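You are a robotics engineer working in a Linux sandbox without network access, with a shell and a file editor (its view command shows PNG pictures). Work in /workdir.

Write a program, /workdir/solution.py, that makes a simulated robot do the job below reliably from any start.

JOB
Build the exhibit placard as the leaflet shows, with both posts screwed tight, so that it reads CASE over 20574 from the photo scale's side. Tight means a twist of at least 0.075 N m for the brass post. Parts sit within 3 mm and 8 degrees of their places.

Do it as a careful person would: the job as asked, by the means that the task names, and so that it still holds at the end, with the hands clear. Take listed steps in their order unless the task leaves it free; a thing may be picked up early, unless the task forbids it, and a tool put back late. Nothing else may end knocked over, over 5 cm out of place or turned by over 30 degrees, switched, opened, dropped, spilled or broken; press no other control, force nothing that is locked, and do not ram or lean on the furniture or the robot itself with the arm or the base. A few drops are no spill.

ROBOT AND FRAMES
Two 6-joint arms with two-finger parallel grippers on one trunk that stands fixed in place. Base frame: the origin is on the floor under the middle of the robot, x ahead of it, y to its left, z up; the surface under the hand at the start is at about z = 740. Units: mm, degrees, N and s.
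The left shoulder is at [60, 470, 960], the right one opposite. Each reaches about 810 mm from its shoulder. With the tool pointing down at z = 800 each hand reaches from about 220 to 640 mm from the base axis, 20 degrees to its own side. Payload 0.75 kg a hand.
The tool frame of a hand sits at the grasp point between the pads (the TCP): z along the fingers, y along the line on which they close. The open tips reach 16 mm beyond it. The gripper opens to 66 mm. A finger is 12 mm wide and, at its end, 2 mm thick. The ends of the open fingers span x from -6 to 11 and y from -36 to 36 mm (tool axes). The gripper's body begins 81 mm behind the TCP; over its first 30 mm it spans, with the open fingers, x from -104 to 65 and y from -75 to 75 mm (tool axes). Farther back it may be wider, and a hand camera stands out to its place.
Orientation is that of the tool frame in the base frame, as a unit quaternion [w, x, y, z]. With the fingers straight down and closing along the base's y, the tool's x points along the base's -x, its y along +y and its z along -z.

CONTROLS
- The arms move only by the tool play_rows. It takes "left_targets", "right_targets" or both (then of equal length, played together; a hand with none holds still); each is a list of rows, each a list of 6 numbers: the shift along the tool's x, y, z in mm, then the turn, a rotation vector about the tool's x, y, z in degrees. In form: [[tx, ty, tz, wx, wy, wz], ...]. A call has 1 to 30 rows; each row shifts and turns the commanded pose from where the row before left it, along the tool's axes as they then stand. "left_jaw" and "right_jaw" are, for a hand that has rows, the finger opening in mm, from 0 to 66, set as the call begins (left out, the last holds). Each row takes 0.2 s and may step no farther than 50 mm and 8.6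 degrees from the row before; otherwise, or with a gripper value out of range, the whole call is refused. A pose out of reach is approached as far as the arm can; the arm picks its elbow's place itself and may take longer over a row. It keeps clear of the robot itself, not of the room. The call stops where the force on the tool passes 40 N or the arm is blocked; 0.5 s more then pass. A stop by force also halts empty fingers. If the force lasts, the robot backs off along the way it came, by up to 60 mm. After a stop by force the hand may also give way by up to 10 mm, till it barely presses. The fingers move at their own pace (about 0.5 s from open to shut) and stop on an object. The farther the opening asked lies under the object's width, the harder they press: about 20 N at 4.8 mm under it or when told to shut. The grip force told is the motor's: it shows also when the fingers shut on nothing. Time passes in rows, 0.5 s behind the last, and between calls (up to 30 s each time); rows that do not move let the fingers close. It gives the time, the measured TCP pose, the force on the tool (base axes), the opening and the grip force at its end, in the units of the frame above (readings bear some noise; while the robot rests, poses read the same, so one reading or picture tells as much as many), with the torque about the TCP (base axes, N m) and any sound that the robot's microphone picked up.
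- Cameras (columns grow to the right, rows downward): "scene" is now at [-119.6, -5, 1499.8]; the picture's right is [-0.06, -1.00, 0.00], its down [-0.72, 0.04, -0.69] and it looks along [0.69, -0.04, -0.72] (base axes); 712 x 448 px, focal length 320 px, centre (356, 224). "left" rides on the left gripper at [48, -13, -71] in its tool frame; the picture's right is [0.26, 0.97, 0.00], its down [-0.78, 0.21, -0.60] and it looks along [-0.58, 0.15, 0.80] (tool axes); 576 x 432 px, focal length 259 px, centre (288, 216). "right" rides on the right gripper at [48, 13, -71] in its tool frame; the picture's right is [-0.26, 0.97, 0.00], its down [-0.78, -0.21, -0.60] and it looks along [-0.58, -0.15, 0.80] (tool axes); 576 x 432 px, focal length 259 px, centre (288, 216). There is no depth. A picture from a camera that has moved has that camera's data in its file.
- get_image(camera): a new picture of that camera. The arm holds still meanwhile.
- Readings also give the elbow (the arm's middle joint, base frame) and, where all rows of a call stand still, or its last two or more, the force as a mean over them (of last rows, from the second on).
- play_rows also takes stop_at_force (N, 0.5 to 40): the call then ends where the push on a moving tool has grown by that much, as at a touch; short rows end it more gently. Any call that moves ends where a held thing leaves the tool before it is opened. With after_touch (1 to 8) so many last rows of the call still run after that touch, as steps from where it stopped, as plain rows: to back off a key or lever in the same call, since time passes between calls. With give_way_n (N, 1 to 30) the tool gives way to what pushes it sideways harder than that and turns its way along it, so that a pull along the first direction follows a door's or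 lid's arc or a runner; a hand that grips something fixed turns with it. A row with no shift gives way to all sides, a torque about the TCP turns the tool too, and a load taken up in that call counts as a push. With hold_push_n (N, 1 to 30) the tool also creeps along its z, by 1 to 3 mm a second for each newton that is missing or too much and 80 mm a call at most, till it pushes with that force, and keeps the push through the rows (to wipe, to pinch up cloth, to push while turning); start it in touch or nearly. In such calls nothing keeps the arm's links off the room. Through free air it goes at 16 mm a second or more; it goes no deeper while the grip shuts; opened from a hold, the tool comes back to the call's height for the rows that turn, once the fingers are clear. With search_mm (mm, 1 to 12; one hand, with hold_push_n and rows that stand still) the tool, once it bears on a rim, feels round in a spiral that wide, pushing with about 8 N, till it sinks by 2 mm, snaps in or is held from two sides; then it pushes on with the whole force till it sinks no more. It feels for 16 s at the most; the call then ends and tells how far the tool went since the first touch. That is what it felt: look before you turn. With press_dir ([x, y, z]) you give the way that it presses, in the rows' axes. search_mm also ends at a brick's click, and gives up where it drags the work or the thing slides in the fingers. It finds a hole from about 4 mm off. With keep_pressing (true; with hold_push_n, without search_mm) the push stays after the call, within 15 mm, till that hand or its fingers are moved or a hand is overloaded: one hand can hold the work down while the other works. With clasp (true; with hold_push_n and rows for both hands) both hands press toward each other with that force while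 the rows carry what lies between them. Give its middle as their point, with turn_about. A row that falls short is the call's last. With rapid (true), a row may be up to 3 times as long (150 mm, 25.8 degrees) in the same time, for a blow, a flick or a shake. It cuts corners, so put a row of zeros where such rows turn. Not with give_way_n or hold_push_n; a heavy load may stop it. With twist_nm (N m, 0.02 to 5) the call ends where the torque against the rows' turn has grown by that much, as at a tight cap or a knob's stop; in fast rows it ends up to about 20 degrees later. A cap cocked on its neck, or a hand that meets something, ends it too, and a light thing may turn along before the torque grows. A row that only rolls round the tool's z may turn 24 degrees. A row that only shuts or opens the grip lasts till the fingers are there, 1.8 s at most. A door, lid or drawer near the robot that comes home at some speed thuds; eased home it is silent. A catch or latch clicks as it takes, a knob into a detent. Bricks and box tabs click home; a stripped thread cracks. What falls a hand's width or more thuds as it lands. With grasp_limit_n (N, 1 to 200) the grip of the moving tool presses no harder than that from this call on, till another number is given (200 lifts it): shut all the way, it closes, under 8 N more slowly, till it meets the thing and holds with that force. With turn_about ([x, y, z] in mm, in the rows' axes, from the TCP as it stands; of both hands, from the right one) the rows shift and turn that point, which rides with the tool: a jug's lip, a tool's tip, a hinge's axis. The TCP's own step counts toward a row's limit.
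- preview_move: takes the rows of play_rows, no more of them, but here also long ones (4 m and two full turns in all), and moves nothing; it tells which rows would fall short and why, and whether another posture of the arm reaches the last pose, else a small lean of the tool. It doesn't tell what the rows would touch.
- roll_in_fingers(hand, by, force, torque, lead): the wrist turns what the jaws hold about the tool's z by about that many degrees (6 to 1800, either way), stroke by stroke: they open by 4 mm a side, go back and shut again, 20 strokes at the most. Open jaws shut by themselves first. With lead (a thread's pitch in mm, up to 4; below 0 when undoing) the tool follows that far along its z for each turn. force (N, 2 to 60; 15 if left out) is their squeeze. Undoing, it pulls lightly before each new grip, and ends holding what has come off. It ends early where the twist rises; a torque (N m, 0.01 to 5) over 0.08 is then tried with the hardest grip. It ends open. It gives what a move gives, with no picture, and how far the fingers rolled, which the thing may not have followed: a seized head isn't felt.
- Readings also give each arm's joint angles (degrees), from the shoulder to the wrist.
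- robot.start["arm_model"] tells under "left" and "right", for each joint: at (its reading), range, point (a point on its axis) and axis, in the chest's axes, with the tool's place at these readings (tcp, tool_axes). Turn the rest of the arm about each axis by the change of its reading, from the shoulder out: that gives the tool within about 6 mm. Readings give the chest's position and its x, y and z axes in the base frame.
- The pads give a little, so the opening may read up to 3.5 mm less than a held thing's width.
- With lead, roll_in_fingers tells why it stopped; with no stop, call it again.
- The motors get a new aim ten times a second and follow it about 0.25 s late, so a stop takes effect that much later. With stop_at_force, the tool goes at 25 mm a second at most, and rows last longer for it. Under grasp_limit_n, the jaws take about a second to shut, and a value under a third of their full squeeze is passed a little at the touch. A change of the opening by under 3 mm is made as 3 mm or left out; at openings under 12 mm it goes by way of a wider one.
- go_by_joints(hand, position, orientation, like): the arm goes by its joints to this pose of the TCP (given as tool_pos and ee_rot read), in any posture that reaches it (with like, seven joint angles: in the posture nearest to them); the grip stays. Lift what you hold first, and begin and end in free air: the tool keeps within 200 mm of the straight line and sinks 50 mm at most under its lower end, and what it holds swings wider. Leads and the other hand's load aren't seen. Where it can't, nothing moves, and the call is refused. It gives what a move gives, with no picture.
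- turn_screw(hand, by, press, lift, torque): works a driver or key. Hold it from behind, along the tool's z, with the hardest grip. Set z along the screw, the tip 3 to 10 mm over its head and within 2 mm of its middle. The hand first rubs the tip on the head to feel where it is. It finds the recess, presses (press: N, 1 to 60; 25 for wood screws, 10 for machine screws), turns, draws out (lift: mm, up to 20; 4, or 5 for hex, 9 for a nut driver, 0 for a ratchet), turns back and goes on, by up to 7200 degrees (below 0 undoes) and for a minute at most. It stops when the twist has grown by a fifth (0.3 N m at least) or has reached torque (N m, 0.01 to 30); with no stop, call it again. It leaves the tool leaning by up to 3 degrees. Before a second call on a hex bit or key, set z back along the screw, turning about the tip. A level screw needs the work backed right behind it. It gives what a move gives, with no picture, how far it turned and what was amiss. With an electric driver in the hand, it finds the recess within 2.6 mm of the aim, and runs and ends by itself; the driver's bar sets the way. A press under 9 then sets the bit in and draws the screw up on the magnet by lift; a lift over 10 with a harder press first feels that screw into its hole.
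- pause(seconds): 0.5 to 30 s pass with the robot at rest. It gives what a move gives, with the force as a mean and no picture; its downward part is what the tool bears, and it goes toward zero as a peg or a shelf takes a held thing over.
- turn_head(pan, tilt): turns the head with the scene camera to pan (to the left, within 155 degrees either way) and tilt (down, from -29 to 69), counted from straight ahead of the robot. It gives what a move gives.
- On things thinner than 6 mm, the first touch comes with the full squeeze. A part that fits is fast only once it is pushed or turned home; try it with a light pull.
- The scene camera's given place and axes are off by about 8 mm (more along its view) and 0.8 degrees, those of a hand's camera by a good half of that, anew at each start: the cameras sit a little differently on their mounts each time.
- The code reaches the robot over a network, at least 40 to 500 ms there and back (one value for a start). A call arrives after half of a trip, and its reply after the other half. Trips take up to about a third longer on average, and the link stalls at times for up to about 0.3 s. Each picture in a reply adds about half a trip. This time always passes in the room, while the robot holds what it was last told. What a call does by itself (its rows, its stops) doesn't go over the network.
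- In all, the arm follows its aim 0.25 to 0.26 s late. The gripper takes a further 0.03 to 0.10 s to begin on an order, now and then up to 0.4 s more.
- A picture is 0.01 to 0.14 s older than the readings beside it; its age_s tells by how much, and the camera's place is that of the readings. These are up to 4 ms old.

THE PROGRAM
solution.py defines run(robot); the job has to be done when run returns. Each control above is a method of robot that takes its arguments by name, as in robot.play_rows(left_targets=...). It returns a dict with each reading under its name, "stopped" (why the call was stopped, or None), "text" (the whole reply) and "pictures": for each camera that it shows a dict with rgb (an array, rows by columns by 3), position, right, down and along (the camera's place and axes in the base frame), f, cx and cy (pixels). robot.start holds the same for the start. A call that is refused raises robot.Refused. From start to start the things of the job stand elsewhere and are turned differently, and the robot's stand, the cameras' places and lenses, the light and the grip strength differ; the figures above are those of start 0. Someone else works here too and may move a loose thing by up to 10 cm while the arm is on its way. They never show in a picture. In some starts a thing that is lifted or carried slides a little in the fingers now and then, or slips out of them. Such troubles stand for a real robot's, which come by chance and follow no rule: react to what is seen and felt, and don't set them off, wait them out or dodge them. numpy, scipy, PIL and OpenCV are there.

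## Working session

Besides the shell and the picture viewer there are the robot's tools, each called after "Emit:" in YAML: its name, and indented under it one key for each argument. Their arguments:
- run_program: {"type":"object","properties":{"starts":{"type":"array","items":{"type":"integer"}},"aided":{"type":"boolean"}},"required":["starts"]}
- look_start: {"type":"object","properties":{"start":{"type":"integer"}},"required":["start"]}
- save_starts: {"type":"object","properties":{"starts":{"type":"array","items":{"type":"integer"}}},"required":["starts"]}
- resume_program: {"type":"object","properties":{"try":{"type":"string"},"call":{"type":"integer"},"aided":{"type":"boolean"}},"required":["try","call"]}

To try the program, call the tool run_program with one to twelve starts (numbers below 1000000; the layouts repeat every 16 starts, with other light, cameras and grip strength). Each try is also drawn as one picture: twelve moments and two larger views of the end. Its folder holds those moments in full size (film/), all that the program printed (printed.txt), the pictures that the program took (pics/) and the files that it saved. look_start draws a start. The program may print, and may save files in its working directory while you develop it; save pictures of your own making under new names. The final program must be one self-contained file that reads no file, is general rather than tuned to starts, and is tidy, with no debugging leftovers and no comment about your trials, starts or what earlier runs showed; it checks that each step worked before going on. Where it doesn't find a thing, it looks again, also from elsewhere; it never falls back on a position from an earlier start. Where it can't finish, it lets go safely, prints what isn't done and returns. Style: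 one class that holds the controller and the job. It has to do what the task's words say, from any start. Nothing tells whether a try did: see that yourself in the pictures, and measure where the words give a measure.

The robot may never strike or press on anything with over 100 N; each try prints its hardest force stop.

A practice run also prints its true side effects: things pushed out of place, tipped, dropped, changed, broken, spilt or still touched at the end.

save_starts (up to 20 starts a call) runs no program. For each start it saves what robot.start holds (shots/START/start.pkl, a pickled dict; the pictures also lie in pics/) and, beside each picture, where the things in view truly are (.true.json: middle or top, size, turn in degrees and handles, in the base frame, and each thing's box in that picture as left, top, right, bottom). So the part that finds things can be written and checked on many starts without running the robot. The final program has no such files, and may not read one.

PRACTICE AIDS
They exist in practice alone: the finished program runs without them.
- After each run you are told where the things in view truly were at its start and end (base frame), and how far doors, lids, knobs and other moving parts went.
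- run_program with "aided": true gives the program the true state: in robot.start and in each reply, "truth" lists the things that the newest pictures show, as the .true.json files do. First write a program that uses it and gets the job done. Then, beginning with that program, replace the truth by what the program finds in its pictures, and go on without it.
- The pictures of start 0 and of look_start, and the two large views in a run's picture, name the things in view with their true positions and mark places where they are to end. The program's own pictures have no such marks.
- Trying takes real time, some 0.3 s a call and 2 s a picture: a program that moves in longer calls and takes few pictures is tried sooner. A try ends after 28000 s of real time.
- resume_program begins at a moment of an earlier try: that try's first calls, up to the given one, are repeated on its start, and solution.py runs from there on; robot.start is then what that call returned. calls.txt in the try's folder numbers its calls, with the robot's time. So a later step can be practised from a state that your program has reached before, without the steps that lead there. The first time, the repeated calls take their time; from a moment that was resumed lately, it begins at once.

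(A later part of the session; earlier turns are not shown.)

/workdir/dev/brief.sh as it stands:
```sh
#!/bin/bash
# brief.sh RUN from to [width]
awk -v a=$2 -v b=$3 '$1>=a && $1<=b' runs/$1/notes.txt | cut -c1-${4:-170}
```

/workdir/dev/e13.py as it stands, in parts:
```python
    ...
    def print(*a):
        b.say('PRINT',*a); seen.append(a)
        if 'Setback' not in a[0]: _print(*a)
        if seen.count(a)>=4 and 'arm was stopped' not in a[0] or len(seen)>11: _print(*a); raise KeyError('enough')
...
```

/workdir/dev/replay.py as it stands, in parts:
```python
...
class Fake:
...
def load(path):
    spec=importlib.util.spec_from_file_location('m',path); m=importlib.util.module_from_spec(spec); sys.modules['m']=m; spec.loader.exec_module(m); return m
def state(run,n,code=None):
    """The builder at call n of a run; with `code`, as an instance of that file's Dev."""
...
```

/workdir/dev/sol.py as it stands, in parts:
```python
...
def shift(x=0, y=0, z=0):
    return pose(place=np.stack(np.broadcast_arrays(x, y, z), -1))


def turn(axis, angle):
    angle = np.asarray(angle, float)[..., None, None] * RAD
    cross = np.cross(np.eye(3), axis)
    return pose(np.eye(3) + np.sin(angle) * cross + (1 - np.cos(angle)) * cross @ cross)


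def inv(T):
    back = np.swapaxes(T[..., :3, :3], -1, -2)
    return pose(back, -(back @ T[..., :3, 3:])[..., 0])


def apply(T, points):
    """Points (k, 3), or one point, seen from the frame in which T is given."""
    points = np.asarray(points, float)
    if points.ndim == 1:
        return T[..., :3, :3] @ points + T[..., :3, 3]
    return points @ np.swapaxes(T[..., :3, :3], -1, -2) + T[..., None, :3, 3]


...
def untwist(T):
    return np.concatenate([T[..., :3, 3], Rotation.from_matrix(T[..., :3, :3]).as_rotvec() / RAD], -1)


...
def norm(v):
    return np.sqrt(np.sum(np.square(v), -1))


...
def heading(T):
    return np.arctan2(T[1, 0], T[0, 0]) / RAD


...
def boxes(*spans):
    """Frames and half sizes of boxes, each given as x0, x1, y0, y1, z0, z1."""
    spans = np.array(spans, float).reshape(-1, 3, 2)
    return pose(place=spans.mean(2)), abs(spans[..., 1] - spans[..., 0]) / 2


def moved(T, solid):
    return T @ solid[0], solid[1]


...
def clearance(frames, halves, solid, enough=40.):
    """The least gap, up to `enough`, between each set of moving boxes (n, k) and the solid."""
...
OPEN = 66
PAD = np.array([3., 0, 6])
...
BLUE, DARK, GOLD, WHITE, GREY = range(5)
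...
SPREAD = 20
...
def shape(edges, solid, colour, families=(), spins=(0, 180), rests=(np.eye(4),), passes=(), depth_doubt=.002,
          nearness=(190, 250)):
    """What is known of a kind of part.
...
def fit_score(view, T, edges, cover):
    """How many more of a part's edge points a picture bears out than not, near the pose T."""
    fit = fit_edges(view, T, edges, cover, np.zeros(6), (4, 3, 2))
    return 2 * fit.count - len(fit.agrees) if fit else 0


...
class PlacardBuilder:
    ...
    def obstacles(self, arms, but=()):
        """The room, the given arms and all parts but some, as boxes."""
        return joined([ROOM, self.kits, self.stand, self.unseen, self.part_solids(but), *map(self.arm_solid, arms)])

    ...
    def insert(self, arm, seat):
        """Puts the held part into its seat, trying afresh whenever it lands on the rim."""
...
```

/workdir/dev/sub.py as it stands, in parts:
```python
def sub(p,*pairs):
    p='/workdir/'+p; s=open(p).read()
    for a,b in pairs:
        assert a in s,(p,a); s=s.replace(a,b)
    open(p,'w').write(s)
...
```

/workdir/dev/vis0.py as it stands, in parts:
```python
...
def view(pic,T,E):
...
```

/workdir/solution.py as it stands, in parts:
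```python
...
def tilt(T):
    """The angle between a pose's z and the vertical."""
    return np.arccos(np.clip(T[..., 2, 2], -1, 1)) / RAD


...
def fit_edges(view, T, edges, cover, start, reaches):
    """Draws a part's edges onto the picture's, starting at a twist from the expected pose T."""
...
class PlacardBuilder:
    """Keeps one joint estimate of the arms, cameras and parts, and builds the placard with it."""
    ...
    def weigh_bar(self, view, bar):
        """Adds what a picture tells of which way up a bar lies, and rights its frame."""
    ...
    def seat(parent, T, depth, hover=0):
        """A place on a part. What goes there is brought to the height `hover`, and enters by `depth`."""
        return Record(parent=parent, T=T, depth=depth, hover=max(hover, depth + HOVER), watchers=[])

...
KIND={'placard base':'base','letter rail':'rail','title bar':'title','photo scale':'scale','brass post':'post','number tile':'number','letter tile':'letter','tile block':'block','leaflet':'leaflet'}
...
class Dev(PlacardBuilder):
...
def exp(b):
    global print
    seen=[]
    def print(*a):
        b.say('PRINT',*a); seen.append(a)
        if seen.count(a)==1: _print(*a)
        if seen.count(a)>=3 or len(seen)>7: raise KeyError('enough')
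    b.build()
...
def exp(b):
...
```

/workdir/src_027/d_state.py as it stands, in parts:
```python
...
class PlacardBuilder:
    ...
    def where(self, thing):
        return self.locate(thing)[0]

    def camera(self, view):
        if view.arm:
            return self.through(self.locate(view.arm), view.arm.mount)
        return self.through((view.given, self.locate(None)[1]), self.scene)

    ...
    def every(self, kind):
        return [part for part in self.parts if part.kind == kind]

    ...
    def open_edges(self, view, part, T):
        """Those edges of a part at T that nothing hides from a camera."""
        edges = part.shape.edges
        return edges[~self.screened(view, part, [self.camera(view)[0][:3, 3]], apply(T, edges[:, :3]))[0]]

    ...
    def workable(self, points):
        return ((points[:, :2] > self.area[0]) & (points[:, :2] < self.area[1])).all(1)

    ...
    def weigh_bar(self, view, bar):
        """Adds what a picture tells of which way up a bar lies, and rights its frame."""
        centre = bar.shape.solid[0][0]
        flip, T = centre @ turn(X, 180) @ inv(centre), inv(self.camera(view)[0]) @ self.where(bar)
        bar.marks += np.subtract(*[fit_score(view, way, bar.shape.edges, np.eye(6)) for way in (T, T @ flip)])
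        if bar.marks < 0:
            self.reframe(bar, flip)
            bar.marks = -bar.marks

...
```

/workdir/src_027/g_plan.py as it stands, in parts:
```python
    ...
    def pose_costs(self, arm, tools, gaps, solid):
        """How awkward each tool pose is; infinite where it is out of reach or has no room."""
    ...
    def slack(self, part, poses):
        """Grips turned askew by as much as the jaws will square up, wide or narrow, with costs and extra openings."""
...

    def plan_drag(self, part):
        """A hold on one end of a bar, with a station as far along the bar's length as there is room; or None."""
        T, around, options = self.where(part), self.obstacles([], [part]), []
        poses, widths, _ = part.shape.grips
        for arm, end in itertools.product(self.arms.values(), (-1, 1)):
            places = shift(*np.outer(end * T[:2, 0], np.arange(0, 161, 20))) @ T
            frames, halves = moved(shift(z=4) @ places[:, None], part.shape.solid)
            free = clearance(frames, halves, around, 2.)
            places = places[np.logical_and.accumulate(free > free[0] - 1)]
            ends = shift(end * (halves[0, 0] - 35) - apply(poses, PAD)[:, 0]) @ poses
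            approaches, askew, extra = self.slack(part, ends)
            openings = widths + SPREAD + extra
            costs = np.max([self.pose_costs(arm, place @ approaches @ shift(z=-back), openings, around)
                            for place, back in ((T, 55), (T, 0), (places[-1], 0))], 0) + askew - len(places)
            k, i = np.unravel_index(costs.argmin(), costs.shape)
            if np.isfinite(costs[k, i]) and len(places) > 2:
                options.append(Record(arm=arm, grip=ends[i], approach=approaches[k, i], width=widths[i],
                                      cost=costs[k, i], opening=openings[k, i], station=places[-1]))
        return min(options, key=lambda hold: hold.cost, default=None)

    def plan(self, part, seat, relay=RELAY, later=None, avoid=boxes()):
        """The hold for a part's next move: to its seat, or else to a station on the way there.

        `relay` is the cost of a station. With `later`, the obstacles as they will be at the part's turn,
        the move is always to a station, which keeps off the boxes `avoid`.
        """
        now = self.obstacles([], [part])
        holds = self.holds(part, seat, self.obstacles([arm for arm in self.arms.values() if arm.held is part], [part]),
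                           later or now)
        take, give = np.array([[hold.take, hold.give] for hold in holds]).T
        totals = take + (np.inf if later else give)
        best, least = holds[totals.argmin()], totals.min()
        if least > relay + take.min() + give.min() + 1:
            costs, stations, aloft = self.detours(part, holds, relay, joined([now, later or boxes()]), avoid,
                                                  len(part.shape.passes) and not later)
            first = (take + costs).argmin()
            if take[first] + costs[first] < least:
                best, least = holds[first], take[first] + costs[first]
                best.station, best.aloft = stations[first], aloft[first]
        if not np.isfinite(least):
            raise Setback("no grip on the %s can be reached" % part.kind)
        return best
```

```bash
cd /workdir && python3 - <<'EOF'
import sys; sys.path.insert(0,'dev')
from sub import sub,cut
s=open('src/g_plan.py').read()
a=s.index("    def plan_drag(self, part):"); b=s.index("    def plan(self, part, seat")
s=s[:a]+'''    def plan_drag(self, part):
        """A hold off the middle of a bar, with a handier station to which it can be drawn; or None."""
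        T, around, options = self.where(part), self.obstacles([], [part]), []
        poses, widths, _ = part.shape.grips
        for arm, share in itertools.product(self.arms.values(), (-.9, -.65, -.4, .4, .65, .9)):
            grips = shift(share * part.shape.solid[1][0, 0] - apply(poses, PAD)[:, 0]) @ poses
            approaches, askew, extra = self.slack(part, grips)
            openings = np.minimum(widths + SPREAD + extra, OPEN)
            costs = askew + np.maximum(*[self.pose_costs(arm, T @ approaches @ shift(z=-back), openings, around)
                                         for back in (0, 55)])
            k, i = np.unravel_index(costs.argmin(), costs.shape)
            for way in turn(Z, np.arange(0, 360, 30) + heading(T))[:, :2, 0] if np.isfinite(costs[k, i]) else ():
                places = shift(*np.outer(way, np.arange(0, 161, 20))) @ T
                free = clearance(*moved(shift(z=4) @ places[:, None], part.shape.solid), around, 6.)
                fit = (free > free[0] - 1) & self.workable(places[:, :3, 3] - 40 * X)
                fit &= np.isfinite(self.pose_costs(arm, places @ approaches[k, i], openings[k, i], around))
                for station in places[np.logical_and.accumulate(fit)][:0:-3]:
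                    after = min(self.pose_costs(taker, station @ poses, widths + SPREAD, around).min(initial=12)
                                for taker in self.arms.values())
                    options.append(Record(arm=arm, grip=grips[i], approach=approaches[k, i], width=widths[i],
                                          opening=openings[k, i], station=station,
                                          cost=costs[k, i] + 2 * after - norm(station[:2, 3] - T[:2, 3]) / 200))
        return min(options, key=lambda hold: hold.cost, default=None)

'''+s[b:]
open('src/g_plan.py','w').write(s)
sub('src/d_state.py',('''        """Adds what a picture tells of which way up a bar lies, and rights its frame."""
        centre = bar.shape.solid[0][0]
        flip, T = centre @ turn(X, 180) @ inv(centre), inv(self.camera(view)[0]) @ self.where(bar)
        bar.marks += np.subtract(*[fit_score(view, way, bar.shape.edges, np.eye(6)) for way in (T, T @ flip)])
''','''        """Adds what a bar's slots, sockets or squares tell of which way up it lies, and rights its frame."""
        centre, back = bar.shape.solid[0][0], inv(self.camera(view)[0])
        flip = centre @ turn(X, 180) @ inv(centre)
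        for sign, T in ((1, self.where(bar)), (-1, self.where(bar) @ flip)):
            edges = self.open_edges(view, bar, T)
            bar.marks += sign * fit_score(view, back @ T, edges[edges[:, 12] == DARK], np.diag([3, 1, 1, 1, .5, .5]) ** 2)
'''))
EOF
python3 dev/build.py dev/e12.py dev/e13.py; cat > /tmp/ng2.py <<'EOF'
import sys,time; sys.path.insert(0,'/workdir/dev')
import replay,numpy as np
for run,n,kind in (('027_start49',664,'rail'),('027_start59',856,'title'),('027_start95',1012,'title')):
    m,b=replay.state(run,n); globals().update({k:v for k,v in m.__dict__.items() if not k.startswith('__')})
    b.unseen=boxes(); part=b.every(kind)[0]; T=b.where(part); t=time.process_time(); h=b.plan_drag(part)
    print(run,h and (h.arm.hand,h.width,apply(h.grip,PAD).round(),round(h.cost,1),(h.station-T)[:2,3].round(),round(norm(untwist(inv(h.grip)@h.approach)[3:]))),time.process_time()-t)
EOF
python3 /tmp/ng2.py; grep -l "title.*TUMBLED\|FOUND title\|FOUND rail\|FOUND scale" runs/0*/notes.txt | tr '\n' ' '; grep -h "FOUND \(title\|rail\|scale\)" runs/0*/notes.txt | awk '{print $3,$4,$(NF-7),$(NF-6),$NF}' | sort | uniq -c | head -60
```

```text
<function run at 0x7fb97b680680> ('right', np.int64(24), array([-137.,    0.,   15.]), np.float64(3.3), array([-52.,  86.]), 6) 1.0769884840000001
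<function run at 0x7fb97b6ccae0> ('right', np.int64(36), array([99., -4., 18.]), np.float64(6.1), array([-20., -98.]), 0) 0.22161216500000025
<function run at 0x7fb97b6b3920> None 0.1333397409999999
runs/024_start48/notes.txt runs/024_start49/notes.txt runs/024_start50/notes.txt runs/024_start51/notes.txt runs/024_start52/notes.txt runs/024_start57/notes.txt runs/024_start59/notes.txt runs/024_start60/notes.txt runs/024_start62/notes.txt runs/025_start74/notes.txt runs/027_start49/notes.txt runs/027_start51/notes.txt runs/027_start55/notes.txt runs/027_start56/notes.txt runs/027_start59/notes.txt runs/027_start60/notes.txt runs/027_start92/notes.txt runs/027_start94/notes.txt runs/027_start95/notes.txt       1 rail False 84 148 0
      3 rail False 93 0 0
      1 rail True -79 0 0
      1 rail True -82 1 0
      1 rail True -92 0 0
      1 rail True -93 0 0
      1 rail True -98 90 90
      1 rail True 84 90 90
      1 rail True 90 180 180
      4 rail True 91 0 0
      1 rail True 96 0 0
      1 scale True -127. 748.] None
      4 scale True -133 90 90
      1 scale True -75 0 0
      1 scale True -76 0 0
      1 scale True 105 0 0
      1 scale True 90 0 0
      1 scale True 94 0 0
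      1 title False 146 27 0
      1 title False 92 93 0
      1 title True -0 11 170
      1 title True -0 18 162
      1 title True -1 22 158
      4 title True -102 90 90
      1 title True -83 180 0
      1 title True -85 180 0
      1 title True -88 0 0
      1 title True 0 14 166
      1 title True 179 47 133
      1 title True 180 24 156
      4 title True 73 90 90
      1 title True 78 90 90
      4 title True 82 90 90
      1 title True 87 0 0
      1 title True 87 180 0
      1 title True 89 0 0
      1 title True 92 138 0
      1 title True 93 0 0
      1 title True 93 1 0
```

```bash
cd /workdir && ls runs | cut -d_ -f1 | uniq -c | tail -12 | tr '\n' ' '; for f in runs/0{18,19,20,21,22,23,25,26}_*/notes.txt; do grep -H -E "left the tool|slipped out|has slid" $f | head -3 | cut -c1-120; done
```

```text
      4 015       6 016       4 017       4 019       2 020       6 021       8 022      12 023      12 024      12 025      12 026      12 027 runs/021_start2/notes.txt:803    <play_rows> stopped in row 18 (left hand): the held thing left the tool; the commanded 
runs/021_start2/notes.txt:850    <play_rows> stopped in row 5 (right hand): the held thing left the tool; the commanded 
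runs/022_start22/notes.txt:899    <play_rows> heard: thud | stopped in row 15 (left hand): the held thing left the tool;
runs/023_start37/notes.txt:783    <play_rows> stopped in row 6 (right hand): the held thing left the tool; the commanded
runs/023_start37/notes.txt:783 PRINT Setback: the scale has slipped out.
runs/025_start64/notes.txt:950    <play_rows> heard: thud | stopped in row 15 (left hand): the held thing left the tool;
runs/025_start73/notes.txt:198 PRINT Setback: the post has slipped out.
runs/025_start74/notes.txt:1237    <play_rows> stopped in row 8 (left hand): the held thing left the tool; the commanded
runs/025_start74/notes.txt:1237 PRINT Setback: the title has slipped out.
runs/025_start75/notes.txt:801    <play_rows> heard: thud | stopped in row 10 (right hand): the held thing left the toolgrep: runs/018_*/notes.txt: No such file or directory
```

```bash
cd /workdir && dev/brief.sh 027_start91 70 101 | grep -E "post|>>" | cut -c1-170 | head -40; python3 dev/show.py 027_start91 72-100 4 0.66
```

```text
70 DROP post 6 [530.  11. 885.]
72 >> recover t=164
72 >> survey t=164
75    track s post 7 True  0.84 n72 s2 [ 3.8  5.5 -6.9  3.2 -1.4  0.1]
75    track s post 6 True  0.88 n87 s5 [-5.9 -2.6 -7.2 -0.9  2.3  0. ]
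75 ADOPT s post 6 True [502.  41. 746.] -150 0  [0.77 0.65] share 0.88
77    track l post 6 False  0.29 n28 s14 [-10.8   2.1  -2.1  15.2  -4.3   1.4]
77    track l post 6 True  0.76 n78 s2 [ -2.1  -2.4 -19.7   0.7  -0.7  -0.1]
77 ADOPT l post 6 True [510.  42. 737.] 114 21 TUMBLED [0.34 0.25 0.84] share 0.76
79    track l post 6 True  0.73 n71 s1 [-0.8 -0.6 -2.4 -1.3  3.7 -0.8]
81    track l post 6 True  0.65 n62 s7 [ 1.5 -1.3  0.7 -8.2  0.5  3.2] 0.74 n70 s12 [  1.6  -6.8 -11.4 -10.2   0.6   2.8]
83    track l post 6 False  0.31 n32 s1 [ 0.8 -0.4 -4.1 -3.2  0.1  0.5] 0.38 n36 s9 [  0.6  -6.8  -2.1 -14.9   2.1   3. ]
83    track l post 6 True  0.87 n98 s0 [ 0.6  0.9 -8.6 -2.4  0.9  0.1]
83 ADOPT l post 6 True [667.  28. 743.] 100 51 TUMBLED [0.43 0.22 0.85] share 0.87
85    track l post 6 True  0.92 n98 s21 [ 17.3   5.6  14.5 -11.8  -4.1   5.7]
87    track l post 6 True STRAYED 0.17 n14 s2 [ 1.8  1.9 -4.7 -5.   2.7 -1.3] 0.85 n71 s47 [-30.4  12.8  -5.8  10.8  17.6 -10.4]
89    track l post 6 True STRAYED 0.49 n48 s11 [ 0.5  1.3  5.6 -8.6  0.5 -0.4] 0.83 n81 s6 [-1.  14.4 -6.5  2.6  3.6 -1.8]
91    track l post 6 False  0.22 n16 s1 [-0.3  0.   0.8 -1.2 -1.3  0.3]
94    track l post 6 False  0.18 n17 s5 [ 0.6 -6.5  6.7 -7.7 -0.3  0.1]
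97    track l post 6 False  0.16 n12 s0 [-0.5 -1.2  2.4  0.1 -1.   0.1]
100    track l post 6 False  0.13 n12 s0 [ 0.1  0.1 -0.1 -1.7  0.  -0.1]
100 FOUND post True [592.  33. 768.] 79 68 truth [553.0, 48.0, 773.0] -168.0 63
100 >> put ('post', 7) t=242
100 PLAN post 7 right w 16 pad [ 0.  0. 45.] lean -30 off 0 take 1.9 give 0.4 
100 >> pick post 7
[75, 77, 79, 81, 83, 85, 87, 89, 91, 94, 97, 100]
```

View /workdir/v/a.png

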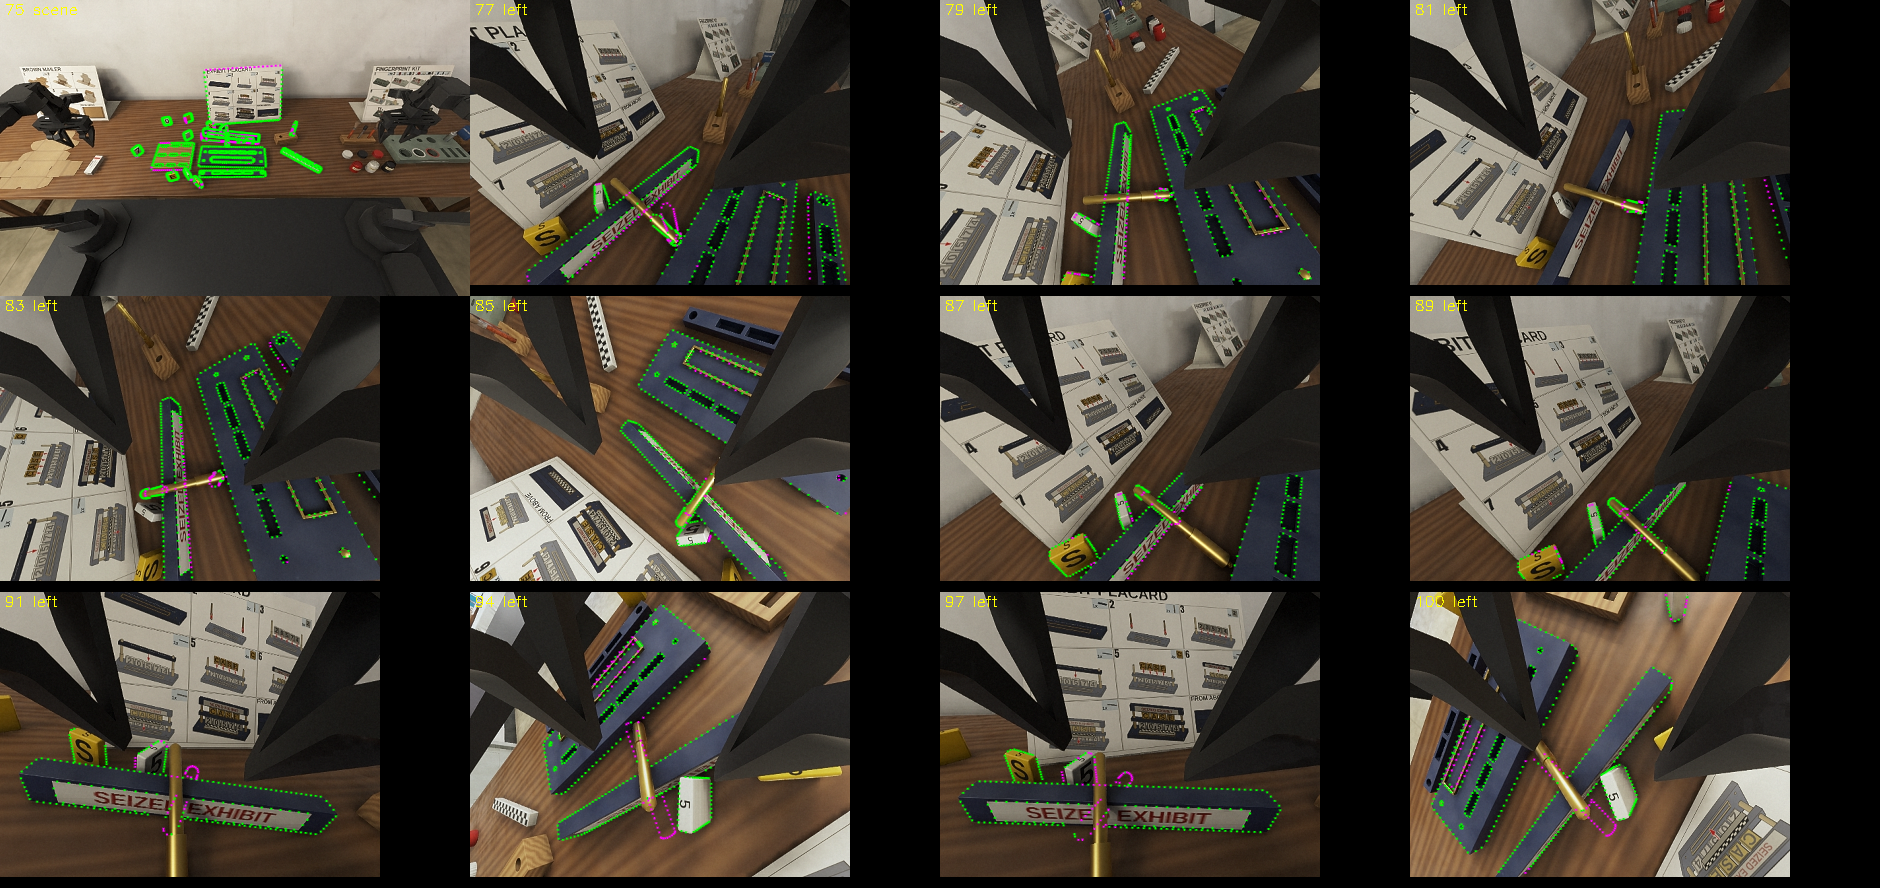

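```bash
cd /workdir && cat > /tmp/wb.py <<'EOF'
import sys,os; os.environ['OMP_NUM_THREADS']=os.environ['OPENBLAS_NUM_THREADS']='1'; sys.path.insert(0,'/workdir/dev')
import replay,pickle,numpy as np
run,n=sys.argv[1],int(sys.argv[2]); d='/workdir/runs/'+run
m=replay.load(d+'/solution.py'); start,log=pickle.load(open(d+'/log.pkl','rb'))
b=m.Dev(replay.Fake(start,log,n)); out=[]
def score(s,view,bar,tag):
    centre,back=bar.shape.solid[0][0],m.inv(s.camera(view)[0]); flip=centre@m.turn(m.X,180)@m.inv(centre); r=[]
    for T in (s.where(bar),s.where(bar)@flip):
        e=s.open_edges(view,bar,T); e=e[e[:,12]==m.DARK]
        f=m.fit_edges(view,back@T,e,np.diag([3,1,1,1,.5,.5])**2,np.zeros(6),(4,3,2)); r.append('%d/%d'%(f.count,len(f.agrees)) if f else '-')
    t=[t['tilt'] for t in log[view.n-1][2].get('truth',[]) if m.KIND.get(t['name'])==bar.kind]
    out.append('%s%d %s est%.0f true%s %s'%(tag,view.n,bar.kind,m.tilt(s.where(bar)),t,r))
def wb(s,view,bar): score(s,view,bar,''); m.PlacardBuilder.weigh_bar(s,view,bar)
def watch(s,arm,seat):
    m.PlacardBuilder.watch(s,arm,seat)
    if arm.held.kind=='title' and seat.watchers[0]: score(s,seat.watchers[0].view,arm.held,'W')
m.Dev.weigh_bar=wb; m.Dev.watch=watch; m._print=lambda *a:0
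try: m.exp(b)
except (replay.Stop,KeyError): pass
print(run,'\n  '+'\n  '.join(out))
EOF
printf '%s\n' "027_start56 1190" "027_start60 1125" "027_start51 2000" "027_start92 2000" "027_start94 2000" "027_start59 860" | timeout 570 xargs -P2 -L1 python3 /tmp/wb.py
```

```text
027_start60 
  555 rail est180 true[180] ['-', '32/168']
  559 rail est180 true[180] ['-', '42/168']
  562 rail est180 true[180] ['-', '31/157']
  939 title est0 true[0] ['-', '6/48']
  941 title est180 true[0] ['2/48', '-']
  943 title est180 true[0] ['2/28', '-']
  945 title est180 true[0] ['7/48', '-']
  W994 title est0 true[179] ['-', '-']
  W1042 title est0 true[178] ['-', '43/48']
  W1089 title est0 true[179] ['-', '48/48']
027_start56 
  729 rail est0 true[0] ['168/168', '-']
  731 rail est0 true[0] ['152/152', '-']
  734 rail est0 true[0] ['165/165', '-']
  738 rail est0 true[0] ['162/162', '-']
  932 title est0 true[0] ['-', '10/48']
  935 title est0 true[0] ['-', '7/48']
  938 title est0 true[0] ['-', '7/48']
  958 title est0 true[0] ['-', '15/48']
  962 title est0 true[0] ['-', '18/48']
  964 title est0 true[0] ['-', '14/48']
  967 title est0 true[0] ['-', '0/48']
  996 title est0 true[0] ['-', '1/48']
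  999 title est0 true[0] ['-', '0/24']
  1001 title est180 true[0] ['0/24', '-']
  W1051 title est0 true[179] ['-', '21/26']
  W1102 title est1 true[180] ['-', '24/24']
  W1149 title est1 true[178] ['-', '24/24']
027_start51 
  W925 title est1 true[1] ['-', '2/33']
  971 scale est0 true[0] ['114/114', '-']
  973 scale est0 true[0] ['114/114', '-']
  975 scale est0 true[0] ['114/114', '-']
  978 scale est0 true[0] ['114/114', '-']
027_start92 
  663 rail est0 true[0] ['168/168', '-']
  666 rail est0 true[0] ['160/161', '-']
  669 rail est0 true[0] ['168/168', '-']
  672 rail est0 true[0] ['153/153', '-']
  935 title est0 true[0] ['-', '1/43']
  938 title est0 true[0] ['-', '5/48']
  941 title est0 true[0] ['-', '4/48']
  943 title est180 true[0] ['11/24', '-']
  W960 title est1 true[1] ['-', '-']
```

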